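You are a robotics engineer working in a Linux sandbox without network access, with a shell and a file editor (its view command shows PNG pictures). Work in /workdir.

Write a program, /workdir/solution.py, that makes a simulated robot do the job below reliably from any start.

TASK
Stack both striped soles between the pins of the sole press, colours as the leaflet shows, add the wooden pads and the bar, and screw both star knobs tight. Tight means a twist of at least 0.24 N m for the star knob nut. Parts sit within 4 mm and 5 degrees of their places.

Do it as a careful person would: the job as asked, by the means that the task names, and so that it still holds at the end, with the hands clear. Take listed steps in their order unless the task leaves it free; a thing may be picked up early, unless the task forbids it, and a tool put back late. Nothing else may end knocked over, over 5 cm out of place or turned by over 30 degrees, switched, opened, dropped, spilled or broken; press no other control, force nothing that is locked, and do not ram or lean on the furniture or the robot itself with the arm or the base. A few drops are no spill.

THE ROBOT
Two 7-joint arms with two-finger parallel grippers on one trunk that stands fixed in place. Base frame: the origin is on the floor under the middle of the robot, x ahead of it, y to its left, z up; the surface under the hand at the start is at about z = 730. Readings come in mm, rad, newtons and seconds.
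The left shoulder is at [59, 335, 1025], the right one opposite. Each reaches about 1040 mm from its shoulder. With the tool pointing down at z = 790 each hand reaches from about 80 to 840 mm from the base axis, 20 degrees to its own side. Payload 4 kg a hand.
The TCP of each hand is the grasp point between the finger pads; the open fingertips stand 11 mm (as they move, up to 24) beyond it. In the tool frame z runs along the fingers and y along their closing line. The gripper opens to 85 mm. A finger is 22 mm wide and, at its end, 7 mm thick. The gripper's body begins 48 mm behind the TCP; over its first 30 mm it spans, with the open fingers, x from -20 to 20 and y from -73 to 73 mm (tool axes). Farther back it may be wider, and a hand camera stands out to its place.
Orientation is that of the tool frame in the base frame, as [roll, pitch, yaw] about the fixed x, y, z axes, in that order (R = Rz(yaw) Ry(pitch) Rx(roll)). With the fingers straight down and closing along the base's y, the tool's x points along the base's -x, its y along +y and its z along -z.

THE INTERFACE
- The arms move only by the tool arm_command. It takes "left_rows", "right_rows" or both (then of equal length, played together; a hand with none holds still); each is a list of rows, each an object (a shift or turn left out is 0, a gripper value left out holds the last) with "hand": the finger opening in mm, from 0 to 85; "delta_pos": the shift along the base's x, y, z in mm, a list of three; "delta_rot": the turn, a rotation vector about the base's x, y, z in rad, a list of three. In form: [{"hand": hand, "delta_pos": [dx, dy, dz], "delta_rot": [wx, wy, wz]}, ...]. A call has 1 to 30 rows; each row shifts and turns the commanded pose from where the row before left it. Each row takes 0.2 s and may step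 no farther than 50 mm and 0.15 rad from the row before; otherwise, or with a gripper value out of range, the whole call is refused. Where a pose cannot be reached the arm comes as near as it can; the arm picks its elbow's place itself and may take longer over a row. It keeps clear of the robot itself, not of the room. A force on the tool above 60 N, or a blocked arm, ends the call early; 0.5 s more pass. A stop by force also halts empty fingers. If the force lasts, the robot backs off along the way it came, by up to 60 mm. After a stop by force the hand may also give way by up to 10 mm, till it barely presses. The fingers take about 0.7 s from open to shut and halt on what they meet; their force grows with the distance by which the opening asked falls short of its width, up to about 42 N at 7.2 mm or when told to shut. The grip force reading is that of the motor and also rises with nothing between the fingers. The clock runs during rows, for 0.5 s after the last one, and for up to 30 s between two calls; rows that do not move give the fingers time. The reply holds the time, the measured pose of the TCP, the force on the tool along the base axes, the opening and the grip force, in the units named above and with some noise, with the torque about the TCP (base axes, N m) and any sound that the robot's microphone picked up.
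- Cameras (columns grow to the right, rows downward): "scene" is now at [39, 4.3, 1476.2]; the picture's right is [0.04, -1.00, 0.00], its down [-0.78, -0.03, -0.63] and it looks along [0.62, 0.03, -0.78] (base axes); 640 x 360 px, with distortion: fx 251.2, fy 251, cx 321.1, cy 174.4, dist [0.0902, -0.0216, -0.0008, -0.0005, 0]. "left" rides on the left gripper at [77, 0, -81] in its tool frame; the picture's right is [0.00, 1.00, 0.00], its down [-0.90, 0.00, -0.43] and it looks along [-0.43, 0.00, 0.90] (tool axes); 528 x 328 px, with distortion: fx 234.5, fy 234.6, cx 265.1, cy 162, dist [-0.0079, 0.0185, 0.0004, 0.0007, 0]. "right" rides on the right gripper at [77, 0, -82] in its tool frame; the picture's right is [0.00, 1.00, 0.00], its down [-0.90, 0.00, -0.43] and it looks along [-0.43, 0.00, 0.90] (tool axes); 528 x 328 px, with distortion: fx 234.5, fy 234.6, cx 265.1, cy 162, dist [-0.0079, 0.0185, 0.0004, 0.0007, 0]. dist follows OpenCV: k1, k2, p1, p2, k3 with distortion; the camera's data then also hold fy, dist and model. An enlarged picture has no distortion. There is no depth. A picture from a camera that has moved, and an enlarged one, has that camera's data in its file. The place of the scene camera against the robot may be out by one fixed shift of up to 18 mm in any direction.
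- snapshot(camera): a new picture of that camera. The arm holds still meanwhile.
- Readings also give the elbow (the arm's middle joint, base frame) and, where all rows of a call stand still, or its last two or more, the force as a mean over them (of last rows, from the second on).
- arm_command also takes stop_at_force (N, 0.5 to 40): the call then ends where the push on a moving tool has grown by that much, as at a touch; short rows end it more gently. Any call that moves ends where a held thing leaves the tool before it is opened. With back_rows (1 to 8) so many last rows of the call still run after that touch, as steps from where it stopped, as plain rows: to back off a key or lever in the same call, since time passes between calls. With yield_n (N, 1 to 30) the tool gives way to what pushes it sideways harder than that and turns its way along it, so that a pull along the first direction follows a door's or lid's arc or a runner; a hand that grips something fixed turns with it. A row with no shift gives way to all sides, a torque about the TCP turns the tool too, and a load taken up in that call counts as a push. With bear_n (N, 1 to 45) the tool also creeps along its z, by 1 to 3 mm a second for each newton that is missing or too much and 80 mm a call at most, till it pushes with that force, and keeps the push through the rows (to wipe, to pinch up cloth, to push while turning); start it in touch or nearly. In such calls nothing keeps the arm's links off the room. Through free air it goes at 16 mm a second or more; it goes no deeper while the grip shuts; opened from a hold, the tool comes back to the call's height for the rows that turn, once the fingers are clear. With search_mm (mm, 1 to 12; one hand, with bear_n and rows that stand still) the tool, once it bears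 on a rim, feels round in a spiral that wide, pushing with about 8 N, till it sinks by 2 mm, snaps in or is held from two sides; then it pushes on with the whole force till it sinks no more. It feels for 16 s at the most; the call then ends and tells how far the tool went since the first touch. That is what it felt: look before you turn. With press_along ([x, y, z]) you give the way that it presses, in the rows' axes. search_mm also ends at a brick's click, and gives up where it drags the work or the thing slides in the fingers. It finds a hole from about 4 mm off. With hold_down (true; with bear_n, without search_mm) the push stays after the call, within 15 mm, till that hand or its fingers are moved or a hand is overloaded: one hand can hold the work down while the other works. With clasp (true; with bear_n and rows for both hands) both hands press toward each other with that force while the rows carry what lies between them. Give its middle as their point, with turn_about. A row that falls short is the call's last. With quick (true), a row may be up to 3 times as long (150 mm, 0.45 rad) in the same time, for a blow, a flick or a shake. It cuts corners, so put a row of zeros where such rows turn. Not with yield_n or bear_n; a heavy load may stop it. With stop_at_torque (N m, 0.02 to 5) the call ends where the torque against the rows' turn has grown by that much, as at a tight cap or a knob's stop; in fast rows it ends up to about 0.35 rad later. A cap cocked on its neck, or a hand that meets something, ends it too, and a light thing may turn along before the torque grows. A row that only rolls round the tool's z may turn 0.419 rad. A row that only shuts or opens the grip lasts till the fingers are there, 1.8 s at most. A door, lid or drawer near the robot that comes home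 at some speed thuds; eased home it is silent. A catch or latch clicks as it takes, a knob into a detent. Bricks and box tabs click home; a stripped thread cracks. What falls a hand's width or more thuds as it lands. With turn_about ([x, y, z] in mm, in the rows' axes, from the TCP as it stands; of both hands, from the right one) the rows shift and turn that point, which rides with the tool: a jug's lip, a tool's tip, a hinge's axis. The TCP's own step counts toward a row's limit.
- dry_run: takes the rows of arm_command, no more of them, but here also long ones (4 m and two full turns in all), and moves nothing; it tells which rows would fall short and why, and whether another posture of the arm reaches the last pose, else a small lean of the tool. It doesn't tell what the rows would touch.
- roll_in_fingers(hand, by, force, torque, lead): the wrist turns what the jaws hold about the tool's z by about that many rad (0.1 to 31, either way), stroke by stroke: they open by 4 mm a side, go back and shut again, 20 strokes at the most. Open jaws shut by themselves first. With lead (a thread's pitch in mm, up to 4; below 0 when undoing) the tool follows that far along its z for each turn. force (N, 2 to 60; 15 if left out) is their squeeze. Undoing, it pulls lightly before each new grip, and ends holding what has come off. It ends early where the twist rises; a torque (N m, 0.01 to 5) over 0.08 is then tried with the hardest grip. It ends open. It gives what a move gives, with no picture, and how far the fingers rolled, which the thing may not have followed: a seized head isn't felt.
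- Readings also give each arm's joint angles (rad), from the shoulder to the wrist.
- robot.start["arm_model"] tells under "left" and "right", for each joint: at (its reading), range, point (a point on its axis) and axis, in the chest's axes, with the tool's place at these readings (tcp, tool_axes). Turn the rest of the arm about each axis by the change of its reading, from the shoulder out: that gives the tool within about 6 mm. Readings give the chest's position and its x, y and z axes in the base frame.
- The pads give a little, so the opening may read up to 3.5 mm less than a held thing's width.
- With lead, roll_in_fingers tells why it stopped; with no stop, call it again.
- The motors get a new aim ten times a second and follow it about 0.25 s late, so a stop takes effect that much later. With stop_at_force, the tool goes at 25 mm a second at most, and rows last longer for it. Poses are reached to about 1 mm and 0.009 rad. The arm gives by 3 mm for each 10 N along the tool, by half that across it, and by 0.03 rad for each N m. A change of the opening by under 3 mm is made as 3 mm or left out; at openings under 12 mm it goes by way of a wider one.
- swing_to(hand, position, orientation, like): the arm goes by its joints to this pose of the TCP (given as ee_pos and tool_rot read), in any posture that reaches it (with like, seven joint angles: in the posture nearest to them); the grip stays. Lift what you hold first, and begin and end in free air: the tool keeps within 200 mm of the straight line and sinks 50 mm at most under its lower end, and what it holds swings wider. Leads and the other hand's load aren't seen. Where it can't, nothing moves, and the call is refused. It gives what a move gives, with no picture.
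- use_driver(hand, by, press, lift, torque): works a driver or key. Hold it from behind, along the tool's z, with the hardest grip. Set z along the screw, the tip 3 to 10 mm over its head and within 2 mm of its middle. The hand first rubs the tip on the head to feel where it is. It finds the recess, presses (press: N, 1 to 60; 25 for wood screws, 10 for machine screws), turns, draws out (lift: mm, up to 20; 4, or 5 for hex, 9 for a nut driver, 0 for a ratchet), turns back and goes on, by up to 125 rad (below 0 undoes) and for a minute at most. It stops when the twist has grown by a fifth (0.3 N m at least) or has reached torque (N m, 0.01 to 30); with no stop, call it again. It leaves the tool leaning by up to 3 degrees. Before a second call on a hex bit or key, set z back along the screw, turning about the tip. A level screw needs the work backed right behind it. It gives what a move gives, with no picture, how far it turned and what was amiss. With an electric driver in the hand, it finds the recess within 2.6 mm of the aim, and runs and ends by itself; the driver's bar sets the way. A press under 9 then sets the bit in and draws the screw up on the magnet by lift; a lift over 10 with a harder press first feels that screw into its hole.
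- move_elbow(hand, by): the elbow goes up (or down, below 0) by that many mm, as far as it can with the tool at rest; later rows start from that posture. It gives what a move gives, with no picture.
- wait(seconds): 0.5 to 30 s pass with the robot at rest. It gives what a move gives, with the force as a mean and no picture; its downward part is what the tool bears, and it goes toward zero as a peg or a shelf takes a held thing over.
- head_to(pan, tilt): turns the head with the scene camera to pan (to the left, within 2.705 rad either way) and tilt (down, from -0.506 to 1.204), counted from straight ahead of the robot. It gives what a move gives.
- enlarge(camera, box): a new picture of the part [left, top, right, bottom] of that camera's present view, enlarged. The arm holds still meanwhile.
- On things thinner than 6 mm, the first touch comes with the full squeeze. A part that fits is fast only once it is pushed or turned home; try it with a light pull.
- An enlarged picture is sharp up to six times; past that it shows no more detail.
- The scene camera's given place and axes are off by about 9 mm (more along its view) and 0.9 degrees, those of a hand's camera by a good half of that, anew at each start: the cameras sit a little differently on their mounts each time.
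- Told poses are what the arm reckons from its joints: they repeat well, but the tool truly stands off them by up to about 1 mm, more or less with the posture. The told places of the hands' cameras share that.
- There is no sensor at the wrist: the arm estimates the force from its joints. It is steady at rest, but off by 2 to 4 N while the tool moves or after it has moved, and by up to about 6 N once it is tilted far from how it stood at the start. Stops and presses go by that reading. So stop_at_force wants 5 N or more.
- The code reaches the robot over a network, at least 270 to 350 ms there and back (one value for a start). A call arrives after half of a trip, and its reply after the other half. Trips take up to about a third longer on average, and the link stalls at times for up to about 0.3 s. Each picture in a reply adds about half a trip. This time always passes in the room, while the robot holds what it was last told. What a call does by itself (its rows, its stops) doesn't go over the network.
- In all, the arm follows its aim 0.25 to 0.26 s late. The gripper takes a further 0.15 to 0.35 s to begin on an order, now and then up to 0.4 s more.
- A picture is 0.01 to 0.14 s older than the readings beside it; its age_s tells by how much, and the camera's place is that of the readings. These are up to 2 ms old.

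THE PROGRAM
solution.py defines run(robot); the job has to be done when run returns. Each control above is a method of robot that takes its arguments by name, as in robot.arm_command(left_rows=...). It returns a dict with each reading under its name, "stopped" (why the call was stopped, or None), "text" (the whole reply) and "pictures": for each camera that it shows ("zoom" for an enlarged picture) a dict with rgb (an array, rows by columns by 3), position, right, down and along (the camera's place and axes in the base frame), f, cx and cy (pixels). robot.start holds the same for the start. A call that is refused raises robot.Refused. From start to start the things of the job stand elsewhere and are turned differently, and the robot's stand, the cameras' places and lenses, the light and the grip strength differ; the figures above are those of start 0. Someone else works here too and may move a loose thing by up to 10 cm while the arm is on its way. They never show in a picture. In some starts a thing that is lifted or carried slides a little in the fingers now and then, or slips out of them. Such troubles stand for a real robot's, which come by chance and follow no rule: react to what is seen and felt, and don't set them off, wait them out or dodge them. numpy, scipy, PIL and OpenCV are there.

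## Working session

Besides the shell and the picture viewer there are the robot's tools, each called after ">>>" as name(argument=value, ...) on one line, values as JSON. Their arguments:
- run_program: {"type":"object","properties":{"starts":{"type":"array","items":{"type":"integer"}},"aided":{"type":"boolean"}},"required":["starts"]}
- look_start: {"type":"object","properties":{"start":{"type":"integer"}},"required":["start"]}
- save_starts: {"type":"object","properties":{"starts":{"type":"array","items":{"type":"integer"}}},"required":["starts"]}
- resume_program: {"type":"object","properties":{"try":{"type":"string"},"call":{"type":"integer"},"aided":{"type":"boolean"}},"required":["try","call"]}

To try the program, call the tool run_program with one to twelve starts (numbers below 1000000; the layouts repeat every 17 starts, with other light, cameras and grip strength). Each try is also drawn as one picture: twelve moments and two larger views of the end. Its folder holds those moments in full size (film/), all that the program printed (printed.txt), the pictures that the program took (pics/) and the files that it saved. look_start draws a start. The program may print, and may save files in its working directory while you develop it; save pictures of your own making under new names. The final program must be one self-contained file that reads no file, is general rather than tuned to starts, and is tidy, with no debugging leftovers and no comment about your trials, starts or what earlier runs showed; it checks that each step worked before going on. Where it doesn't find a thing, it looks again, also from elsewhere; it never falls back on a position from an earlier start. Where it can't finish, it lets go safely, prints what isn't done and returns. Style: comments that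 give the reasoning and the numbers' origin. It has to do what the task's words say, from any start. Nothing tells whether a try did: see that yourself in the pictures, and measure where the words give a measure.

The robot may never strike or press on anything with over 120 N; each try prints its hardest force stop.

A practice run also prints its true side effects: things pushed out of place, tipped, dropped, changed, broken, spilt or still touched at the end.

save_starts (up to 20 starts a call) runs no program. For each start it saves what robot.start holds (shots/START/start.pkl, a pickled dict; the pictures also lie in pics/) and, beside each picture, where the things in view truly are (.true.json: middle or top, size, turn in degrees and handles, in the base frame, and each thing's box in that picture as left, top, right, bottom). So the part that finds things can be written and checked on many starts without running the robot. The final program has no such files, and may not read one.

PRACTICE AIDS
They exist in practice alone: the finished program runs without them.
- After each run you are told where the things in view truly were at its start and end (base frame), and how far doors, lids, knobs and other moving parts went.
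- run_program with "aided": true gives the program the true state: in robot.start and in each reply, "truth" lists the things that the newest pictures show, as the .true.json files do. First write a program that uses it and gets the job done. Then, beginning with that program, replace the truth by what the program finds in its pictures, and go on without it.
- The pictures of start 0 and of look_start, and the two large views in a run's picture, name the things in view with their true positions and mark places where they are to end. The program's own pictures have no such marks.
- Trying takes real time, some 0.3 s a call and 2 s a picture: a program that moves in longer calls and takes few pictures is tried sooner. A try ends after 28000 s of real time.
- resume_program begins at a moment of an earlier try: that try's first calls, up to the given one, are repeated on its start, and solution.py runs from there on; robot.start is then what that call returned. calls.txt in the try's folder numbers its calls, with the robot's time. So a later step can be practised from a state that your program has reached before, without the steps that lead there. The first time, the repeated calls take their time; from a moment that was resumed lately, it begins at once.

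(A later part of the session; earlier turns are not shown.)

```bash
cd /workdir; cat dev/c_arm.py
```

```text
# ------------------------------------------------------------------------------------- arms

class Setback(Exception):
    """A step did not work; it can be begun anew after another look."""


class Failure(Exception):
    """The job cannot be finished."""


DOWN = turn(x=np.pi)  # fingers down, the camera on the side of +x
SHOULDER = np.array([59.0, 335.0, 1025.0])
WRIST_BEHIND_TCP = 309.5  # from the arm model, as is the stretched arm's 735 mm to the wrist
WRIST_REACH = 724.0
WRIST_TURN = 2.8  # the last joint ends at 3.05
# Elbow up and the last joint near its middle; the left arm's joints count as the right one's mirrored.
PARK_JOINTS = [-0.4, 0.2, -0.1, 1.8, 0.0, 1.1, 0.0]
# The hand as boxes, measured in the hand camera's pictures. A finger and its links: the half width
# along x, from and to how far outward of the pad's face, from and to how far back from the tip.
FINGER = ((11, 0, 7.5, 0, 38), (8, 7, 14, 18, 40), (12, 0, 34, 38, 50), (12, 0, 46, 50, 90), (20, -5, 15, 47, 80))
PALM = ((-24, -37, -90), (24, 37, -47))
HAND_CAMERA = ((49, -28, -110), (105, 28, -54))  # round a 42 mm cube that stands askew


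def hand_pose(position, lean_x, lean_y, heading):
    return shift(*position) @ turn(lean_x, lean_y) @ turn(z=heading) @ DOWN


def attitude(pose):
    """The counterpart of hand_pose: the hand's lean about the base's x and y, and its heading."""
    x, y, z = pose[:3, 2]
    lean = np.array([y, -x]) / np.sinc(np.arccos(np.clip(-z, -1, 1)) / np.pi)
    return np.r_[lean, yaw_of(turn(*-lean) @ pose)]


def fingertip(gap):
    """How far the tips stand beyond the TCP: they swing on links, from 11 mm open to 24 mm shut."""
    return np.sqrt(57.15 ** 2 - (gap / 2 - 4.9) ** 2) - 32.4


def gripper_boxes(gap):
    """The fingers and the palm in the tool frame, each box as its lowest and its highest corner."""
    tip = fingertip(gap)
    return [np.sort([(-half_width, side * (gap / 2 + inner), tip - front),
                     (half_width, side * (gap / 2 + outer), tip - back)], axis=0)
            for side in (1, -1) for half_width, inner, outer, front, back in FINGER] + [np.array(PALM)]


def hand_boxes(gap):
    return gripper_boxes(gap) + [np.array(HAND_CAMERA)]


def columns(tops):
    """Points, 5 mm apart, all the way from the tops down to the table."""
    points = np.vstack([tops - [0, 0, depth] for depth in np.arange(0, tops[:, 2].max() - TABLE_Z, 5)])
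    return points[points[:, 2] > TABLE_Z]


def clearance(boxes, tool, points, asides=(0.0,)):
    """How close the hand's boxes come to the points, for each shift of it along the closing line."""
    local = apply(inverse(tool), points)
    least = np.full(len(asides), np.inf)
    for low, high in boxes:
        near = local[((low - 10 < local) & (local < high + 10)).all(1)]
        near = near - np.outer(asides, [0, 1, 0])[:, None]
        gaps = np.linalg.norm(near - np.clip(near, low, high), axis=2)
        least = np.minimum(least, gaps.min(1, initial=np.inf))
    return least


def most_room(boxes, tool, points):
    """The room round the hand and its pose, moved off centre if it has less than 4 mm.

    The bar may lie only 10 mm from the plate, and a finger is 7.5 mm thick.
    """
    asides = np.linspace(-5, 5, 21)
    rooms = clearance(boxes, tool, points, asides)
    best = np.argmax(np.minimum(rooms, 4) - 0.01 * abs(asides))
    return rooms[best], tool @ shift(y=asides[best])


class Arm:
    """One arm with its camera, and where the press stands as this arm reckons."""

    def __init__(self, robot, side):
        self.robot, self.side, self.name = robot, side, "left" if side > 0 else "right"
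        self.shoulder = SHOULDER * [1, side, 1]
        self.reading = robot.start
        self.pose = self.told_pose()
        picture = robot.start["pictures"][self.name]
        self.cast = colour_cast(picture)
        self.mount = self.told_mount = inverse(self.pose) @ camera_pose(picture)
        self.press = None
        self.parked = False

    def told_pose(self):
        pose = shift(*self.reading[self.name + "_ee_pos"])
        pose[:3, :3] = Rotation.from_euler("xyz", self.reading[self.name + "_tool_rot"]).as_matrix()
        return pose

    @property
    def gap(self):
        return self.reading[self.name + "_finger_gap"]

    @property
    def joints(self):
        return np.array(self.reading[self.name + "_joint angles"])

    @property
    def twist(self):
        """The torque against a clockwise turn, seen from above."""
        return self.reading[self.name + "_ft_torque"][2]

    @property
    def squeezes(self):
        return self.reading[self.name + "_finger_force"] > 1.5

    def holds(self, thing):
        """Foam may leave the gap that was asked for, as does air; the grip force tells them apart."""
        handle = thing.handle
        return self.squeezes and (handle.shut or handle.width) - 4 < self.gap < handle.width + 4

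    def to_wrist(self, pose):
        return apply(pose, [0, 0, -WRIST_BEHIND_TCP]) - self.shoulder

    def bearing(self, pose):
        x, y, _ = self.to_wrist(pose)
        return np.arctan2(y, x)

    def wrist_turn(self, pose):
        """About the last joint's angle: the hand's heading against that of the arm."""
        return wrapped(attitude(pose)[2] - self.bearing(pose))

    def reaches(self, pose):
        return np.linalg.norm(self.to_wrist(pose)) < WRIST_REACH and abs(self.wrist_turn(pose)) < WRIST_TURN

    def drawn_in(self, pose):
        """The pose, shifted toward the shoulder if it would stretch the arm out."""
        x, y, z = self.to_wrist(pose)
        excess = max(1 - np.sqrt((WRIST_REACH + 4) ** 2 - z ** 2) / np.hypot(x, y), 0)
        return shift(-excess * x, -excess * y) @ pose

    def rows_to(self, goal, step):
        """A straight way with gentle ends, turning the way round that the wrist allows."""
        start = self.pose
        change = attitude(goal) - attitude(start)
        wound = -self.side * self.joints[6]  # tells on which side of half a turn the wrist stands
        wound += wrapped(self.wrist_turn(start) - wound)
        change[2] = self.wrist_turn(goal) - wound + self.bearing(goal) - self.bearing(start)
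        length = max(distance(start, goal) / step, np.linalg.norm(change) / 0.13)
        count = int(length) + 3 if length > 1 else 1
        speeds = np.minimum(np.minimum(np.arange(count), np.arange(count)[::-1]) + 1, 3)
        way = [start] + [self.drawn_in(hand_pose((start + share * (goal - start))[:3, 3],
                                                 *attitude(start) + share * change))
                         for share in np.cumsum(speeds) / speeds.sum()]
        return [{"delta_pos": (after - before)[:3, 3].tolist(),
                 "delta_rot": rotvec(after @ inverse(before)).tolist()} for before, after in zip(way, way[1:])]

    def command(self, rows, **options):
        """Returns why the rows were stopped, or None."""
        self.parked = False
        for first in range(0, len(rows), 30):
            self.reading = self.robot.arm_command(**{self.name + "_rows": rows[first:first + 30]}, **options)
            if self.reading["stopped"]:
                break
        self.pose = self.told_pose()
        return self.reading["stopped"]

    def move(self, goal, step=42.0, opening=None):
        """Through free air, with at most `step` mm in a row."""
        rows = self.rows_to(goal, step)
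        if opening is not None:
            rows[0]["hand"] = opening
        stopped = self.command(rows)
        if stopped or distance(self.pose, goal) > 5:
            raise Setback(f"the {self.name} arm did not arrive ({stopped or 'out of reach'})")
        self.pose = goal

    def feel(self, goal, force=8.0, step=3.0):
        """Slowly, stopping at a touch; returns how many mm were left to go then.

        The force reading is off by up to 4 N on the move, so 8 N is a touch for sure. The stop
        comes 0.25 s late, which at 3 mm a row adds about 12 N.
        """
        if self.command(self.rows_to(goal, step), stop_at_force=force):
            return distance(self.pose, goal)
        self.pose = goal
        return 0.0

    def grip(self, opening):
        self.command([{"hand": opening}])

    def screw(self, depth):
        """Screws a knob down by so many mm, or till the twist rises; returns the mm and whether it rose."""
        done = 0.0
        for _ in range(8):  # a call makes about two turns
            angle = min((depth - done) / STUD_PITCH * 2 * np.pi, 31)
            if angle < 0.3:
                break
            self.reading = self.robot.roll_in_fingers(hand=self.name, by=angle, lead=STUD_PITCH, torque=0.4)
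            self.pose = self.told_pose()
            done += self.reading["fingers rolled"] / (2 * np.pi) * STUD_PITCH
            if self.reading["stopped"]:
                return done, True
        return done, False

    def rise(self, z):
        if self.pose[2, 3] < z:
            self.command(self.rows_to(self.drawn_in(raised(self.pose, z - self.pose[2, 3])), 20.0))

    def park(self):
        """Beside the work, where the arm hides nothing from the scene camera."""
        if self.parked:
            return
        goal = hand_pose((380, self.side * 500, 990), 0, 0, self.side * 0.4)
        self.rise(TABLE_Z + 130)
        if abs(self.joints - PARK_JOINTS)[[0, 2, 4]].max() > 1.3:  # a posture that rows would not undo
            self.swing(goal)
        self.move(goal)
        self.parked = True

    def swing(self, goal):
        try:
            self.reading = self.robot.swing_to(
                hand=self.name, position=goal[:3, 3].tolist(), like=PARK_JOINTS,
                orientation=Rotation.from_matrix(goal[:3, :3]).as_euler("xyz").tolist())
            self.pose = self.told_pose()
        except self.robot.Refused:
            print(f"The {self.name} arm keeps its posture.")

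    def look(self, points, blockers=()):
        picture = enlarged(self.robot, self.name, self.pose @ self.mount, points)
        # The camera's told place is steadier than the TCP's reading.
        self.pose = camera_pose(picture) @ inverse(self.told_mount)
        fingers = [apply(self.pose, corners_of(*box)) for box in gripper_boxes(self.gap)]
        return View(picture, self.pose @ self.mount, self.cast, fingers + list(blockers))

    def viewpoint(self, point, away, heading=0.0, sideways=0.0, inward=0.0):
        """A pose with the point in the picture's middle, leaning inward as far as the reach needs."""
        x, y, _ = point - self.shoulder
        for lean in np.arange(inward, 1.0, 0.05):
            facing = turn(z=np.arctan2(y, x)) @ turn(sideways, -lean, 0) @ turn(z=heading) @ DOWN
            # The fingers stand in the picture's lower half: aim a little below the point.
            pose = shift(*point - apply(facing @ self.mount, [0, -0.12 * away, away])) @ facing
            if self.reaches(pose):
                return pose
        raise Setback(f"the {self.name} arm cannot look at {np.round(point)}")

    def calibrate(self, press):
        """Finds the camera's true mount and the press from views with the hand turned and tilted.

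        The mount is off by up to 7 mm. That error turns with the hand, while the press stands
        still; the turns show it sideways, the tilts along the hand.
        """
        views = ((0, 0, 0), (1.5, 0, 0), (0.5, 0.5, 0), (-0.5, -0.5, 0), (-1.5, 0, 0), (0, 0, 0.6))
        told_mounts, sightings = [], []
        for heading, sideways, inward in views:
            self.move(self.viewpoint(press[:3, 3], 235, heading, sideways, inward), opening=85)
            told = self.told_pose()
            view = self.look(around(PRESS, press, 35))
            told_mounts.append(difference(self.told_mount, inverse(told) @ self.pose @ self.told_mount))
            found = seek(view, PRESS, [press], 40, (8, 8, 0.03, 0.05))
            if found.support >= PRESS_SUPPORT:
                press = levelled(found.pose)
                sightings.append((view.pose @ inverse(self.mount) @ self.told_mount, inverse(view.pose) @ found.pose))
        if len(sightings) < len(views) - 1:
            raise Setback(f"the {self.name} camera does not make out the press")
        press[2, 3] = TABLE_Z + PLATE_HEIGHT

        def misfit(steps):
            # Weights: the scatter of one view, the mount's told error, and a level press on the table.
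            errors = [difference(stepped(press, steps[6:]), stepped(camera, steps[:6]) @ seen)
                      / [0.3, 0.3, 0.5, 0.004, 0.004, 0.002] for camera, seen in sightings]
            return np.r_[np.ravel(errors), steps / [5, 5, 5, 0.01, 0.01, 0.01, 50, 50, 1, 0.002, 0.002, 1]]

        steps = least_squares(misfit, np.zeros(12), loss="soft_l1", x_scale=([1] * 3 + [0.005] * 3) * 2).x
        self.told_mount = stepped(self.told_mount, np.median(told_mounts, 0))
        self.mount, self.press = stepped(self.told_mount, steps[:6]), stepped(press, steps[6:])
        self.pose = self.told_pose()
```

```bash
cd /workdir; sed -n 1,290p dev/d_job.py
```

```text
# -------------------------------------------------------------------------------- the job

TRAVEL_HEIGHT = STUD_HEIGHT + 18  # over the plate, for the fingertips and what they carry
ATTEMPTS = 8
AMPLE_TWIST = TIGHT + 0.35  # the rest is for the knob's rubbing on the bar, as read at the wrist
# How far a guess may be off, as (xy, z, tilt, yaw), for a thing that lies flat at a known height,
# that lies about so, that has fallen, and that is held.
FLAT, LYING = (6.0, 0.03, 0.0005, 0.1), (6.0, 6.0, 0.1, 0.1)
FALLEN, HELD = (8.0, 15.0, 0.25, 0.15), (4.0, 3.0, 0.1, 0.05)


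@dataclass(eq=False)
class Part:
    name: str
    thing: Thing
    side: int  # the side of the press that it belongs to; 0 for the middle
    seat: np.ndarray  # its final pose in the press's frame
    entry: float  # the height over the plate at which it meets its pins or studs
    pose: np.ndarray = None  # where it was last seen
    lost: bool = True  # whether it has to be sought anew
    arm: Arm = None  # the arm that put it in
    tried: tuple = ()  # the holds that it has been taken with
    done: bool = False


# hold: the tool's pose in the thing's frame; roll: what the pick adds; seat: as that arm reckons.
Grip = namedtuple("Grip", "arm hold roll seat")
# What a hand has taken, where that lay, and how it is held.
Load = namedtuple("Load", "arm part home hold")


def parts_in_order():
    parts, top = [], 0.0
    for colour in COLOURS + ("wood",):
        things = {side: sole_part(side, colour) for side in (1, -1)}
        top += things[1].height
        parts += [Part(thing.name, thing, side, shift(0, side * SOLE_Y, top), PIN_HEIGHT)
                  for side, thing in things.items()]
    top += BAR_HEIGHT
    parts.append(Part("bar", BAR, 0, shift(z=top), STUD_HEIGHT))
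    return parts + [Part(name, KNOB, side, shift(0, side * STUD_Y, top + KNOB_HEIGHT), STUD_HEIGHT)
                    for name, side in (("left knob", 1), ("right knob", -1))]


def opening_for(thing):
    """6 mm to spare at each finger: enough for the aim, and clear of the things next to it."""
    return thing.handle.width + 12


def alike(thing):
    """The turns about its own axis that leave the thing as it was."""
    return [turn(z=angle) for angle in np.arange(0, 2 * np.pi - 0.01, thing.period)]


def turned_like(thing, pose, other):
    """Of the poses that look alike, the one that is turned most nearly as the other."""
    return min((pose @ same for same in alike(thing)), key=lambda each: np.linalg.norm(difference(other, each)[3:]))


def apart(thing, a, b):
    """The greatest distance of a point of the thing between two poses: sideways, and in height."""
    steps = apply(turned_like(thing, a, b), thing.edges[:, POINT]) - apply(b, thing.edges[:, POINT])
    sideways = steps.mean(0, keepdims=True) if thing is KNOB else steps  # its turn is of no account
    return np.linalg.norm(sideways[:, :2], axis=1).max(), abs(steps[:, 2]).max()


def holds(thing):
    """Every way to hold the thing, as (cost, hold, roll); upright and in the middle costs nothing."""
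    handle = thing.handle
    tip, open_tip = fingertip(handle.shut or handle.width), fingertip(opening_for(thing))
    for flip, lean, roll, offset in product((0, np.pi), handle.leans, handle.rolls, handle.offsets):
        # The lowest corner of the tips stays at the handle's depth, however the hand is tilted.
        lift = 11 * np.sin(abs(lean)) + max(
            (opening_for(thing) / 2 + 7.5) * np.sin(abs(roll)) - (tip - open_tip), 0)
        tips = handle.place @ turn(z=flip) @ shift(offset, 0, lift)
        hold = tips @ DOWN @ turn(y=lean) @ shift(z=-tip)
        yield 4 * abs(lean) + 25 * abs(roll) + abs(offset) / 20, hold, tips @ turn(x=roll) @ inverse(tips)


class Job:
    def __init__(self, robot):
        self.robot = robot
        self.arms = [Arm(robot, side) for side in (1, -1)]
        self.parts = parts_in_order()
        self.scene_cast = colour_cast(robot.start["pictures"]["scene"])
        self.scene_camera = None  # in the press's frame
        self.press = None
        self.load = None

    def park(self, but=None):
        for arm in self.arms:
            if arm is not but:
                arm.park()

    def over(self, tool, z):
        """The tool's pose, raised so that what is at height z under it clears the studs."""
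        return raised(tool, max(self.press[2, 3] + TRAVEL_HEIGHT - z, 15))

    # ---- finding

    def scene(self, camera, points):
        return View(enlarged(self.robot, "scene", camera, points), camera, self.scene_cast)

    def find_press(self):
        """Finds the press with the scene camera, and then places all three cameras by it."""
        self.park()
        z = TABLE_Z + PLATE_HEIGHT
        for pan in (0.0, 0.4, -0.4):
            self.robot.head_to(pan=pan, tilt=0.9)
            camera = camera_pose(self.robot.snapshot(camera="scene")["pictures"]["scene"])
            middle = turn(z=pan) @ shift(610, 0, z)
            view = self.scene(camera, apply(middle, list(product((-210, 210), (-300, 300), [0]))))
            found = seek(view, PRESS, [middle], 250, (8, 8, 0.015, 0.1))
            if found.support:  # seen so obliquely, the plate's front edge misleads; its white lines do not
                view = self.scene(camera, around(PRESS, found.pose, 25))
                found = fit([view], PRESS_LINES, found.pose, (8, 15, 0.015, 0.05))
            if found.support >= GOOD_SUPPORT:
                break
        else:
            raise Setback("the press is not in view")
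        self.scene_camera = inverse(found.pose) @ camera
        for arm in self.arms:
            arm.calibrate(shift(*found.pose[:2, 3], z) @ turn(z=yaw_of(found.pose)))
            arm.park()
        self.press = self.arms[0].press

    def twins(self, part):
        """A box round the other knob, so that it is not taken for this one."""
        return [around(other.thing, other.pose, 0) for other in self.parts
                if other.thing is part.thing and other is not part and not other.lost]

    def survey(self, parts):
        """Looks for the parts with the scene camera: each on its own side first, then everywhere."""
        self.park()
        camera, pictures = self.press @ self.scene_camera, {}
        for part in parts:
            home = 0 if part.thing is KNOB else part.side
            for area in sorted((0, 1, -1), key=lambda area: abs(area - home)):
                middle = self.press @ shift(y=area * 320)  # the rests stand about so far aside
                if area not in pictures:
                    corners = apply(middle, list(product((-290, 290), (-270, 270), [0])))
                    pictures[area] = enlarged(self.robot, "scene", camera, corners)
                view = View(pictures[area], camera, self.scene_cast, self.twins(part))
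                top = raised(middle, part.thing.height - (0 if area else PLATE_HEIGHT))
                found = seek(view, part.thing, [top], 280, (6.0, 4.0, 0.03, 0.1))
                if found.support >= GOOD_SUPPORT:
                    part.pose, part.lost = found.pose, False
                    break

    def overlook(self, part, point):
        """Looks for the part round a point with a hand camera; it may lie askew on other things."""
        arm = self.arms[0 if point[1] > 0 else 1]
        self.park(but=arm)
        ground = shift(point[0], point[1], self.press[2, 3])
        arm.move(arm.viewpoint(ground[:3, 3], 270), opening=85)
        view = arm.look(apply(ground, list(product((-180, 180), (-180, 180), [0]))), self.twins(part))
        level = [raised(ground, part.thing.height + z) for z in (-6, 18, 42)]
        askew = [raised(ground, 25) @ turn(tilt * np.cos(way), tilt * np.sin(way))
                 for tilt in (0.3, 0.6) for way in np.arange(6) * np.pi / 3]
        found = seek(view, part.thing, level + askew, 130, FALLEN)
        if found.support >= GOOD_SUPPORT:
            part.pose, part.lost = found.pose, False

    def find(self, part):
        """Round the place where it was last, then from the head, then all over the table."""
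        if part.pose is not None:
            self.overlook(part, part.pose[:3, 3])
        if part.lost:
            self.survey([part])
        for y, x in product((0, 200, -200, 400, -400), (-110, 90)):
            if part.lost:
                self.overlook(part, apply(self.press, [x, y, 0]))
        if part.lost:
            raise Failure(f"the {part.name} is nowhere to be seen")

    def look_at(self, arm, part, radius):
        """Updates the pose of a part under the hand; returns how far it is from where it was."""
        thing, guess = part.thing, part.pose
        view = arm.look(around(thing, guess, radius), self.twins(part))
        # On the slats, which are as high as the plate, or on the table.
        heights = [arm.press[2, 3] + thing.height - drop for drop in (0, PLATE_HEIGHT)]
        found = fit([view], thing, guess, LYING)
        if found.support < CLEAR_SUPPORT:
            planes = [guess] + [shift(*guess[:2, 3], z) for z in heights]
            found = best_of([found, seek(view, thing, planes, radius, LYING)])
        if found.support < GOOD_SUPPORT:
            part.lost = True
            raise Setback("it is not where it was")
        found = fit([view], thing, turned_like(thing, found.pose, guess), LYING, reach=2.5)
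        # One picture gives the height only to a few mm; if the part lies flat, the surface gives it.
        z = min(heights + [(arm.press @ part.seat)[2, 3]], key=lambda z: abs(found.pose[2, 3] - z))
        level = raised(levelled(found.pose), z - found.pose[2, 3])
        if apart(thing, found.pose, level)[1] < 10:
            flat = fit([view], thing, level, FLAT, reach=3)
            if flat.support >= max(found.support - 0.12, GOOD_SUPPORT):
                found = flat
        part.pose = found.pose
        return max(apart(thing, part.pose, guess))

    # ---- picking

    def grips(self, part):
        """Every arm and hold that reach both the part and its seat, as (cost, grip)."""
        thing = part.thing
        for arm, (cost, hold, roll), same in product(self.arms, holds(thing), alike(thing)):
            pick = part.pose @ same @ roll @ hold
            if not arm.reaches(pick):
                continue
            cost += sum(np.allclose(same @ hold, earlier) for earlier in part.tried)
            for seat in (arm.press @ part.seat @ other for other in alike(thing)):
                place = self.over(seat @ same @ hold, seat[2, 3] - thing.height)
                if arm.reaches(place):
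                    effort = 0.3 * (abs(arm.wrist_turn(pick)) + abs(arm.wrist_turn(place)))
                    yield cost + effort + (arm.side == -part.side), Grip(arm, same @ hold, same @ roll @ same.T, seat)

    def obstacles(self, press, near):
        """Points on the press and on the parts, as far as they are within a hand's reach of `near`."""
        tops = np.vstack([apply(press, press_tops())] + [
            apply(part.pose, part.thing.edges[::2, POINT]) for part in self.parts if not part.lost])
        return columns(tops[np.linalg.norm((tops - near[:3, 3])[:, :2], axis=1) < 150])

    def choose_grip(self, part):
        """The cheapest grip, counting in what it lacks of 5 mm of room round the open hand."""
        at_part, at_seat = (self.obstacles(self.press, pose) for pose in (part.pose, self.press @ part.seat))
        boxes = hand_boxes(opening_for(part.thing))
        best, least = None, np.inf
        for cost, grip in sorted(self.grips(part), key=lambda option: option[0]):
            if cost >= least:
                break
            room = min(most_room(boxes, part.pose @ grip.roll @ grip.hold, at_part)[0],
                       clearance(boxes, grip.seat @ grip.hold, at_seat)[0])
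            cost += 0.25 * max(5 - room, 0) ** 2 + 10 * (room < 0.5)
            if cost < least:
                best, least = grip, cost
        if best is None:
            part.lost = True
            raise Setback("it lies out of reach")
        return best

    def approach(self, part):
        """Brings a hand over the part, until a look confirms the pose that the grip was chosen for."""
        for allowed in (5, 10, 10, 10):
            grip = self.choose_grip(part)
            self.park(but=grip.arm)
            above = self.over(part.pose @ grip.roll @ grip.hold, part.pose[2, 3] - part.thing.height)
            grip.arm.move(grip.arm.drawn_in(above), opening=opening_for(part.thing))
            if self.look_at(grip.arm, part, 110) < allowed and grip.arm.reaches(part.pose @ grip.roll @ grip.hold):
                return grip
        raise Setback("it does not lie still")

    @staticmethod
    def reach_round(arm, goal, height):
        """Lowers the open fingers round a thing; after a touch, once more a little to each side."""
        for aside in (0.0, 1.2, -1.2):
            aim = goal @ shift(y=aside)
            if aside:
                arm.move(raised(aim, height + 5))
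            short = arm.feel(aim)
            if short <= 3:
                if short:  # the tips stand on what the thing lies on, and shutting pushes them out further
                    arm.move(raised(arm.pose, 2))
                return
        raise Setback("the fingers met something")

    def pick(self, part, grip):
        arm, thing = grip.arm, part.thing
        arm.move(raised(part.pose @ grip.roll @ grip.hold, thing.height + 14), step=20)
        if self.look_at(arm, part, 25) > 8:
            raise Setback("it has moved")
        _, goal = most_room(hand_boxes(opening_for(thing)), part.pose @ grip.roll @ grip.hold,
                            self.obstacles(arm.press, part.pose))
        self.reach_round(arm, goal, thing.height)
        arm.grip(thing.handle.shut)
        home = goal @ inverse(grip.hold)  # it gives way to the shutting fingers
        self.load = Load(arm, part, home, inverse(home) @ arm.pose)
        self.check_held()
        if arm.feel(raised(arm.pose, 12), force=20):
            raise Setback("it does not come along")
        arm.move(arm.drawn_in(self.over(arm.pose, part.pose[2, 3] - thing.height + 12)), step=20)
        self.check_held()

    def check_held(self):
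        if not self.load.arm.holds(self.load.part.thing):
            raise Setback("the fingers do not hold it")

    # ---- placing

    def look_in_hand(self, hold):
        """Fits the held part, which may have slid from that hold; returns the fit and the new hold."""
        self.check_held()
```

```bash
cd /workdir; sed -n 290,540p dev/d_job.py
```

```text
        self.check_held()
        arm, part = self.load.arm, self.load.part
        thing = squeezed(part.thing, arm.gap)
        views = [arm.look(around(thing, arm.pose @ inverse(hold), 15))]
        guess = arm.pose @ inverse(hold)
        if thing is BAR:  # its ends are out of the hand camera's view
            views.append(self.scene(arm.press @ self.scene_camera, around(thing, guess, 30)))
        # Between flat pads a thing can slide and tip about the closing line, but not roll. Only the
        # bar may stay askew there, when a rolled hand has taken it.
        locked = np.cross(hold[:3, 1], [0, 0, 1]) * (thing is not BAR)
        found = fit(views, thing, guess, HELD, locked=locked)
        if found.support < CLEAR_SUPPORT:
            tips = arm.pose @ shift(z=fingertip(arm.gap))
            slides = [tips @ shift(x, 0, z) @ turn(y=pitch) @ inverse(tips) @ guess
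                      for x, z, pitch in product((-10, 0, 10), (0, 5), np.linspace(-0.3, 0.3, 5))]
            others = best_of(fit(views, thing, slid, HELD, locked=locked) for slid in slides)
            if others.support > found.support + 0.08:
                found = others
        pose = fit(views, thing, found.pose, HELD, reach=2.5, locked=locked).pose
        return Fit(pose, found.support), inverse(pose) @ arm.pose

    def line_up(self, part, grip):
        """Brings the held part to 5 mm over its pins or studs; returns how it is held."""
        arm, hold, seat = grip.arm, grip.hold, grip.seat
        bottom = seat[2, 3] - part.thing.height
        arm.move(self.over(seat @ hold, bottom), step=25)
        hover = raised(seat, arm.press[2, 3] + part.entry + 5 - bottom)
        for attempt in range(7):
            found, hold = self.look_in_hand(hold)
            if found.support < GOOD_SUPPORT:
                raise Setback("it cannot be made out in the fingers")
            self.load = self.load._replace(hold=hold)
            aside, height = apart(part.thing, found.pose, hover)
            # The joints stick by half a millimetre; the tapers and chamfers catch 1.6 mm and more.
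            if aside < 0.7 + 0.15 * attempt and height < 2.5:
                return hold
            if aside > 3 or tilt_of(found.pose) > 0.05:  # set it right before it goes lower
                arm.move(self.over(seat @ hold, bottom), step=15)
            arm.feel(hover @ hold, step=5)
        raise Setback("it cannot be lined up")

    def place(self, part, grip):
        arm, seat = grip.arm, grip.seat
        hold = self.line_up(part, grip)
        # If the fingertips reach below the part, they land first; it then drops that little.
        tips = corners_of((-11, -arm.gap / 2, 0), (11, arm.gap / 2, fingertip(arm.gap)))
        below = -part.thing.height - apply(hold, tips)[:, 2].min()
        arm.feel(raised(seat, max(below + 0.5, 0)) @ hold)
        # Foam that catches on a pin turns in the fingers with too little force to be felt.
        caught = arm.press[2, 3] + part.entry - (seat[2, 3] - part.thing.height)
        found, _ = self.look_in_hand(hold)
        if found.support >= GOOD_SUPPORT and apart(part.thing, found.pose, seat)[1] > 0.7 * caught:
            raise Setback("it does not go down")
        self.let_go(arm, part.thing)
        arm.move(self.over(arm.pose, seat[2, 3] - part.thing.height + 45), step=20)
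        part.pose = seat
        self.look_at(arm, part, 25)
        if not self.is_seated(arm, part):
            raise Setback("it does not sit in its place")

    def let_go(self, arm, thing):
        arm.grip(opening_for(thing))
        self.load = None
        arm.feel(raised(arm.pose, 20), force=15, step=5)

    @staticmethod
    def is_seated(arm, part):
        aside, height = apart(part.thing, part.pose, arm.press @ part.seat)
        return aside < 3 and height < 4  # the task allows 4 mm

    # ---- the knobs

    def set_on_stud(self, part, grip):
        arm, on_thread = grip.arm, raised(grip.seat, THREAD_LENGTH)
        hold = self.line_up(part, grip)
        if arm.feel(on_thread @ hold, step=2) > 3:  # it stands on the stud's rim
            arm.command([{}] * 3, bear_n=10, search_mm=4)
        arm.command([{}] * 3, bear_n=6)
        if max(apart(KNOB, self.look_in_hand(hold)[0].pose, on_thread)) > 4.5:
            raise Setback("it does not go onto the stud")
        part.pose, self.load = on_thread, None

    def knob_grip(self, part, heading=0.0):
        """The tool's pose round a knob on its stud, with the wrist so far from its middle."""
        position = apply(part.pose @ KNOB.handle.place, [0, 0, fingertip(KNOB.handle.width)])
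        return hand_pose(position, 0, 0, part.arm.bearing(hand_pose(position, 0, 0, 0)) + heading)

    def reach_knob(self, part):
        arm, grip = part.arm, self.knob_grip(part)
        if distance(arm.pose, grip) > 5:
            self.park(but=arm)
            arm.move(raised(grip, 40), opening=opening_for(KNOB))
            if arm.feel(grip) > 3:
                raise Setback("the fingers met something")

    @staticmethod
    def see_knob(part):
        seat = part.arm.press @ part.seat
        view = part.arm.look(around(KNOB, part.pose, 20))
        found = seek(view, KNOB, [seat, raised(seat, THREAD_LENGTH)], 10, LYING)
        if found.support < GOOD_SUPPORT:
            raise Setback("it cannot be made out on its stud")
        return found.pose

    def leave_knob(self, part):
        """Lets go and looks; returns how far the knob stands over its place."""
        arm = part.arm
        self.let_go(arm, KNOB)
        height = (self.see_knob(part) - arm.press @ part.seat)[2, 3]
        arm.rise(arm.pose[2, 3] + 40)
        return height

    def run_down(self, part):
        """Screws a knob down to half a turn over the bar, and no further.

        The studs stand outside the pads: a knob that goes on by itself levers the other end of
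        the bar up by six times as much, over the thread that the other knob needs.
        """
        seat = part.arm.press @ part.seat
        self.reach_knob(part)
        depth, _ = part.arm.screw(part.pose[2, 3] - seat[2, 3] - STUD_PITCH / 2)
        part.pose = raised(part.pose, -depth)
        height = self.leave_knob(part)
        if height > 4:  # the picture gives it to 2 mm
            part.pose = raised(seat, height - 2)
            raise Setback("it has not gone down the thread")

    def try_knob(self, part):
        """Twists a knob slowly with the hardest grip; returns how far it turned and the twist.

        The reading holds up to 0.15 N m of the joint's own friction, hence the idle steps in the
        same direction. From 0.5 to 0.8 N m on the jaws slip and chatter, so the twist that counts
        is the highest that was read twice.
        """
        arm = part.arm

        def step(angle):
            arm.command([{"delta_rot": [0.0, 0.0, -angle]}, {}])
            return arm.twist

        arm.move(self.knob_grip(part, heading=0.3), opening=opening_for(KNOB))
        idle = np.mean([step(0.02) for _ in range(4)][1:])
        arm.grip(0)
        before = self.see_knob(part)
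        twists = [0.0, 0.0]
        # The arm gives by 0.03 rad for each N m: against a stop, a step adds 0.4 N m at the most.
        while len(twists) < 16 and sorted(twists)[-2] < AMPLE_TWIST:
            twists.append(step(0.012 if twists[-1] < AMPLE_TWIST else 0.0) - idle)
        turned = wrapped(yaw_of(before) - yaw_of(self.see_knob(part)), KNOB.period)
        arm.grip(opening_for(KNOB))
        return turned, sorted(twists)[-2]

    def tighten(self, part):
        """Screws on till a measured twist no longer turns the knob; returns whether it had to be turned.

        The wrist's own stop is not proof enough: the reading's scatter sets it off, too.
        """
        part.pose = part.arm.press @ part.seat
        self.reach_knob(part)
        for attempt in range(ATTEMPTS):
            turned, twist = self.try_knob(part)
            if turned < 0.05 and twist > 1.25 * TIGHT:  # the pictures give the turn to 0.01 rad
                break
            if turned > 0.1:
                part.arm.screw(2.0)
        else:
            raise Setback(f"it does not get tight; its twist is {twist:.2f} N m")
        if abs(self.leave_knob(part)) > 4:
            raise Setback("it is not in its place")
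        print(f"The {part.name} holds a twist of {twist:.2f} N m.")
        return attempt > 0

    # ---- the whole

    def put_back(self):
        """Lays what a hand holds where it came from, and notes where the part is to be sought."""
        arm, part, home, hold = self.load
        back = raised(home, 1) @ hold
        if arm.holds(part.thing) and distance(arm.pose, back) > 3:
            stuck = arm.feel(self.over(arm.pose, arm.pose[2, 3] - fingertip(arm.gap)), force=25, step=5)
            if not stuck and not arm.command(arm.rows_to(raised(back, arm.pose[2, 3] - back[2, 3]), 25)):
                arm.feel(back, step=4)
        part.pose, part.lost = arm.pose @ inverse(hold), distance(arm.pose, back) > 15
        self.let_go(arm, part.thing)

    def recover(self):
        """Empties both hands and takes them up."""
        if self.load:
            self.put_back()
        for arm in self.arms:
            if arm.squeezes:
                arm.grip(min(arm.gap + 12, 85))
            arm.rise(TABLE_Z + PLATE_HEIGHT + TRAVEL_HEIGHT + 25)

    def put_in(self, part):
        if part.lost:
            self.find(part)
        grip = self.approach(part)
        part.arm, part.tried = grip.arm, part.tried + (grip.hold,)
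        if part.thing is KNOB:
            self.pick(part, grip)
            self.set_on_stud(part, grip)
        elif not self.is_seated(grip.arm, part):  # it may have fallen into its place
            self.pick(part, grip)
            self.place(part, grip)

    def persist(self, name, step, *arguments):
        for _ in range(ATTEMPTS):
            try:
                return step(*arguments)
            except Setback as setback:
                print(f"The {name}: {setback}.")
                self.recover()
        raise Failure(f"the {name} failed {ATTEMPTS} times")

    def add(self, part):
        self.persist(part.name, self.put_in, part)
        if part.thing is KNOB:
            self.persist(part.name, self.run_down, part)
        else:
            part.done = True

    def do(self):
        self.persist("press", self.find_press)
        self.persist("survey", self.survey, self.parts)
        for part in self.parts:
            self.add(part)
        # Each knob tips the bar under the other one: take turns till one is found tight as it is.
        left, right = self.parts[-2:]
        for knob, other in ((right, left), (left, right)) * 3:
            knob.done = False
            turned = self.persist(knob.name, self.tighten, knob)
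            knob.done = True
            if other.done and not turned:
                break


def run(robot):
    job = Job(robot)
    try:
        job.do()
    except (Failure, Setback, robot.Refused) as reason:
        print(f"Stopped: {reason}.")
    try:
        job.recover()
        job.park()
    except (Setback, robot.Refused) as reason:
        print(f"The hands are not parked: {reason}.")
    print("Not done:", ", ".join(part.name for part in job.parts if not part.done) or "nothing")
```

```bash
cd /workdir; cat dev/b_vision.py
```

```text
# --------------------------------------------------------------------------------- pictures

def camera_pose(picture):
    pose = shift(*picture["position"])
    axes = np.c_[picture["right"], picture["down"], picture["along"]]
    pose[:3, :3] = Rotation.from_matrix(axes).as_matrix()
    return pose


def enlarged(robot, camera, pose, points):
    """A new picture, as much enlarged as still shows the points to the camera at that pose."""
    lens = robot.start["pictures"][camera]
    size = np.array(lens["rgb"].shape[1::-1], float)
    local = apply(inverse(pose), points)
    uv = np.clip(local[:, :2] / np.maximum(local[:, 2:], 1.0) * lens["f"] + [lens["cx"], lens["cy"]], 0, size)
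    half = size / 2 * max(*(np.ptp(uv, axis=0) / size), 1 / 6)  # past six times there is no more detail
    middle = np.clip((uv.min(0) + uv.max(0)) / 2, half, size - half)
    box = np.round(np.r_[middle - half, middle + half]).tolist()
    return robot.enlarge(camera=camera, box=box)["pictures"]["zoom"]


def around(thing, pose, margin):
    """The corners of a box round the thing."""
    x, y = np.abs(thing.edges[:, :2]).max(0) + margin
    return apply(pose, corners_of((-x, -y, -thing.height), (x, y, 0)))


def sample(image, uv):
    uv = uv.astype(np.float32)
    return cv2.remap(image, uv[..., 0], uv[..., 1], cv2.INTER_LINEAR, borderMode=cv2.BORDER_REPLICATE)


def greys(rgb):
    """The unsaturated, not too dark pixels: mostly the table."""
    pixels = rgb.reshape(-1, 3)
    chosen = (pixels.min(1) > 0.75 * pixels.max(1)) & (pixels.max(1) > 60)
    return pixels[chosen] if chosen.any() else pixels


def colour_cast(picture):
    grey = greys(cv2.GaussianBlur(picture["rgb"].astype(np.float32), (0, 0), 2))
    return np.median(grey / grey.mean(1, keepdims=True), 0)


class View:
    """An undistorted picture, the camera's pose, and the pixels that the own fingers hide."""

    def __init__(self, picture, pose, cast, blockers=()):
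        self.rgb = (picture["rgb"] / cast).astype(np.float32)
        self.pose, self.f = pose, picture["f"]
        self.centre = np.array([picture["cx"], picture["cy"]])
        self.smooth = cv2.GaussianBlur(self.rgb, (0, 0), 1.0)
        self.slope_v, self.slope_u = np.gradient(self.smooth, axis=(0, 1))
        self.grain = np.median(np.linalg.norm(self.slope_u, axis=2))
        # The table's brightness lies between these; floor, shadows and white things are grey too.
        self.table = np.percentile(greys(self.smooth).max(1), (50, 85))
        self.free = np.zeros(self.rgb.shape[:2], np.float32)
        self.free[3:-3, 3:-3] = 1
        for corners in blockers:
            cv2.fillConvexPoly(self.free, cv2.convexHull(self.project(corners).astype(np.int32)), 0)

    def local(self, points):
        return (points - self.pose[:3, 3]) @ self.pose[:3, :3]

    def project(self, points):
        local = self.local(points)
        return local[..., :2] / np.maximum(local[..., 2:], 1.0) * self.f + self.centre

    def pixel_size(self, points):
        return np.maximum(self.local(points)[..., 2], 1.0) / self.f

    def sees(self, uv):
        return sample(self.free, uv.reshape(len(uv), -1, 2)).reshape(uv.shape[:-1]) > 0.99


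def colour_mask(rgb, colour, table):
    """Which pixels have the colour; `table` is the range of the table's brightness in that picture."""
    hue, saturation, value = cv2.split(cv2.cvtColor(rgb, cv2.COLOR_RGB2HSV))
    if colour == "hole":  # a dark spot of some 10 mm, in a top view with 2 mm pixels
        return value < 0.8 * cv2.morphologyEx(value, cv2.MORPH_CLOSE, np.ones((8, 8), np.uint8))
    brownish = (12 < hue) & (hue < 39)
    # Orange and wood share their hue; their saturations are about 0.77 and 0.55.
    return {"black": (saturation < 0.3) & (value < 0.65 * table[1]),
            "white": (saturation < 0.17) & (value > 0.9 * table[0]),
            "grey": saturation < 0.25,
            "blue": (195 < hue) & (hue < 235) & (saturation > 0.4),
            "yellow": (40 < hue) & (hue < 70) & (saturation > 0.35),
            "orange": brownish & (saturation > 0.665),
            "wood": brownish & (0.35 < saturation) & (saturation <= 0.665),
            "green": (95 < hue) & (hue < 185) & (saturation > 0.09)}[colour]


# --------------------------------------------------------------------- fitting an outline

Edges = namedtuple("Edges", "points target normal pixel wall painted found")
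Fit = namedtuple("Fit", "pose support")


def find_edges(view, edges, pose, reach):
    """Seeks the picture's edge within `reach` mm of each visible point of the outline."""
    points, outward = edges[:, POINT], edges[:, OUTWARD]
    uv = view.project(apply(pose, points))
    along = view.project(apply(pose, points + 0.1 * np.cross([0, 0, 1], outward))) - uv
    along /= np.linalg.norm(along, axis=1, keepdims=True) + 1e-9
    normal = np.c_[-along[:, 1], along[:, 0]]
    pixel = view.pixel_size(apply(pose, points))
    # A side wall that faces the camera has two edges. Far apart, each is sought by itself; close
    # together, the one that is found may be either.
    foot = points - edges[:, [WALL]] * [0, 0, 1]
    wall = np.maximum(((view.project(apply(pose, foot)) - uv) * normal).sum(1), 0) * pixel
    apart = wall > 2 * reach + 3 * pixel
    wall[apart] = 0
    points = np.r_[points, foot[apart]]
    rows = np.r_[np.arange(len(edges)), np.flatnonzero(apart)]
    uv = view.project(apply(pose, points)) + (normal * (wall / pixel / 2)[:, None])[rows]
    span = ((reach + wall / 2) / pixel + 1.5)[rows]
    seen = view.sees(uv) & view.sees(uv - normal[rows] * span[:, None])
    if not seen.any():
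        return None
    points, rows, uv, span = points[seen], rows[seen], uv[seen], span[seen]
    along, normal, painted = along[rows], normal[rows], edges[rows, PAINTED] > 0

    offsets = np.linspace(-1, 1, 41) * span[:, None]
    line = uv[:, None] + normal[:, None] * offsets[..., None]
    slope = 0
    for aside in (-2, 0, 2):  # a mean along the edge, against the grain
        at = line + aside * along[:, None]
        slope += (sample(view.slope_u, at) * normal[:, None, [0]]
                  + sample(view.slope_v, at) * normal[:, None, [1]]) / 3
    brightness = sample(view.smooth, line).min(2)
    ridge = (brightness - brightness.min(1, keepdims=True)) / 3
    strength = np.where(painted[:, None], ridge, np.linalg.norm(slope, axis=2))
    before, middle, after = strength[:, :-2], strength[:, 1:-1], strength[:, 2:]
    # The faces are plain, so the first clear edge from the inside is the thing's own; later ones
    # belong to its shadow or to what lies behind it.
    least = np.maximum(np.where(painted, 0.9, 0.35) * strength.max(1), 2.0 * view.grain)
    peaks = (middle > before) & (middle >= after) & (middle > least[:, None])
    first = np.arange(len(rows)), peaks.argmax(1)
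    bend = np.minimum(before[first] - 2 * middle[first] + after[first], -1e-6)
    between = np.clip((before[first] - after[first]) / (2 * bend), -1, 1)
    offset = offsets[:, 1:-1][first] + between * span / 20
    target = uv + normal * offset[:, None]
    return Edges(points, target, normal, pixel[rows], wall[rows], painted, peaks.any(1) & view.sees(target))


def edge_misses(view, found, pose):
    """How far (mm) each edge lies outside the outline, and how a step of the pose changes that."""
    world = apply(pose, found.points)
    local = view.local(world)
    misses = ((found.target - view.project(world)) * found.normal).sum(1) * found.pixel
    misses -= found.wall * (misses > found.wall / 2)
    depthwise = -(found.normal * local[:, :2]).sum(1) / local[:, 2]
    by_shift = np.c_[found.normal, depthwise] @ view.pose[:3, :3].T @ pose[:3, :3]
    # Blur and glare make all edges of a thing seem a little further out or in: the last column.
    return misses, np.c_[by_shift, np.cross(found.points, by_shift), found.pixel * ~found.painted]


def shows_colour(view, thing, pose):
    """Whether most of the thing's top, as far as it is in view, has its colour."""
    spots = [spot for spot in thing.spots if spot[2] != "hole"]
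    uv = view.project(apply(pose, [(x, y, 0) for x, y, _ in spots]))
    right = colour_mask(sample(view.smooth, uv[:, None]), spots[0][2], view.table)[:, 0]
    seen = view.sees(uv)
    return 2 * (right & seen).sum() >= seen.sum()


def fit(views, thing, guess, spread, reach=6.0, locked=(0, 0, 0)):
    """Refines a pose. `spread` is how far the guess may be off: (xy, z, tilt, yaw).

    `locked` is an axis of the thing about which it cannot have turned. The support is the share
    of the visible outline that has an edge where it should.
    """
    xy, z, tilt, yaw = spread
    stiffness = np.diag(1 / np.array([xy, xy, z, tilt, tilt, yaw, 0.15]) ** 2)
    stiffness[3:6, 3:6] += np.outer(locked, locked) / 0.001 ** 2
    pose, swell = guess, 0.0
    for reach in np.r_[np.geomspace(reach, 1.0, 5), 1.0]:
        edges = [(view, found) for view in views if (found := find_edges(view, thing.edges, pose, reach))]
        if sum(len(found.points) for _, found in edges) < len(thing.edges) / 4:
            return Fit(guess, 0.0)
        found = Edges(*map(np.concatenate, zip(*(found for _, found in edges))))
        tolerance = np.sqrt((reach / 3) ** 2 + (0.5 * found.pixel) ** 2 + (found.wall / 3) ** 2)
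        for _ in range(4):
            misses, slopes = map(np.concatenate, zip(*(edge_misses(*each, pose) for each in edges)))
            misses -= swell * slopes[:, 6]
            weights = found.found / (tolerance ** 2 * (1 + (misses / tolerance) ** 2) ** 2)
            step = np.linalg.solve(
                slopes.T * weights @ slopes + stiffness,
                slopes.T * weights @ misses - stiffness @ np.r_[difference(guess, pose), swell])
            pose, swell = stepped(pose, step[:6]), swell + step[6]
    support = np.mean(found.found & (abs(misses) < 1.5 * tolerance))
    return Fit(pose, support * shows_colour(views[0], thing, pose))


# -------------------------------------------------------------------- searching a picture

def search(view, thing, plane, radius, count=4):
    """Poses, best first, at which the thing may lie with its top in the plane, near its origin."""
    step = 2.0
    size = int(np.abs(thing.edges[:, :2]).max() * 1.25 / step) + 2
    half = int(radius / step) + size
    ticks = np.arange(-half, half + 1) * step
    grid = apply(plane, np.stack(np.meshgrid(ticks, ticks, [0], indexing="ij"), -1)[:, :, 0])
    uv = view.project(grid)
    seen = view.sees(uv)
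    if not seen.any():
        return []
    blur = max(0.4 * step / np.median(view.pixel_size(grid)[seen]), 0.6)
    top = sample(cv2.GaussianBlur(view.rgb, (0, 0), blur), uv)
    masks = {colour: cv2.dilate((colour_mask(top, colour, view.table) & seen).astype(np.uint8), np.ones((3, 3)))
             for *_, colour in thing.spots}
    # Edge directions as doubled angles, so that light-on-dark and dark-on-light count alike, and
    # with their strength capped, so that a faint outline beats a few strong stray lines.
    slope_x, slope_y = np.gradient(np.log(top + 20), axis=(0, 1))
    field = ((slope_x + 1j * slope_y) ** 2).sum(2) * seen
    field /= abs(field) + 0.003
    field = cv2.GaussianBlur(np.dstack([field.real, field.imag]).astype(np.float32), (0, 0), 1.0)

    best = np.zeros((2 * (half - size) + 1,) * 2, np.float32)
    best_yaw = best.copy()
    for yaw in np.arange(-thing.period / 2, thing.period / 2, min(3.0 / (size * step), 0.1) * 1.6):
        facing = turn(z=yaw)
        cells = np.round(apply(facing, thing.edges[:, POINT])[:, :2] / step).astype(int) + size
        outward = apply(facing, thing.edges[:, OUTWARD])
        doubled = (outward[:, 0] + 1j * outward[:, 1]) ** 2 / len(cells)
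        template = np.zeros((2 * size + 1, 2 * size + 1, 2), np.float32)
        np.add.at(template, tuple(cells.T), np.c_[doubled.real, doubled.imag])
        right_colour = 0.0
        for x, y, colour in thing.spots:
            i, j = np.round(apply(facing, [x, y, 0])[:2] / step).astype(int) + size
            right_colour += masks[colour][i:i + len(best), j:j + len(best)] / len(thing.spots)
        score = cv2.matchTemplate(field, template, cv2.TM_CCORR) * right_colour ** 2 * (right_colour > 0.55)
        best_yaw[score > best] = yaw
        best = np.maximum(best, score)

    poses = []
    while len(poses) < count and best.max() > 0.12:
        i, j = np.unravel_index(best.argmax(), best.shape)
        poses.append(plane @ shift(ticks[i + size], ticks[j + size]) @ turn(z=best_yaw[i, j]))
        best[max(i - 6, 0):i + 7, max(j - 6, 0):j + 7] = 0
    return poses


# On a thing, 80 % and more of the outline has an edge; on shadows, slats or its mirror image, 55 %.
CLEAR_SUPPORT, GOOD_SUPPORT = 0.8, 0.68
PRESS_SUPPORT = 0.55  # its pins and studs hide a part of its lines; a wrong fit has 35 %
NOTHING = Fit(None, 0.0)


def best_of(fits):
    return max(fits, key=lambda found: found.support, default=NOTHING)


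def seek(view, thing, planes, radius, spread):
    """The best fit of the thing about one of the planes; a clear one ends the search."""
    best = NOTHING
    for plane in planes:
        best = best_of([best] + [fit([view], thing, pose, spread) for pose in search(view, thing, plane, radius)])
        if best.support >= CLEAR_SUPPORT:
            break
    return best
```

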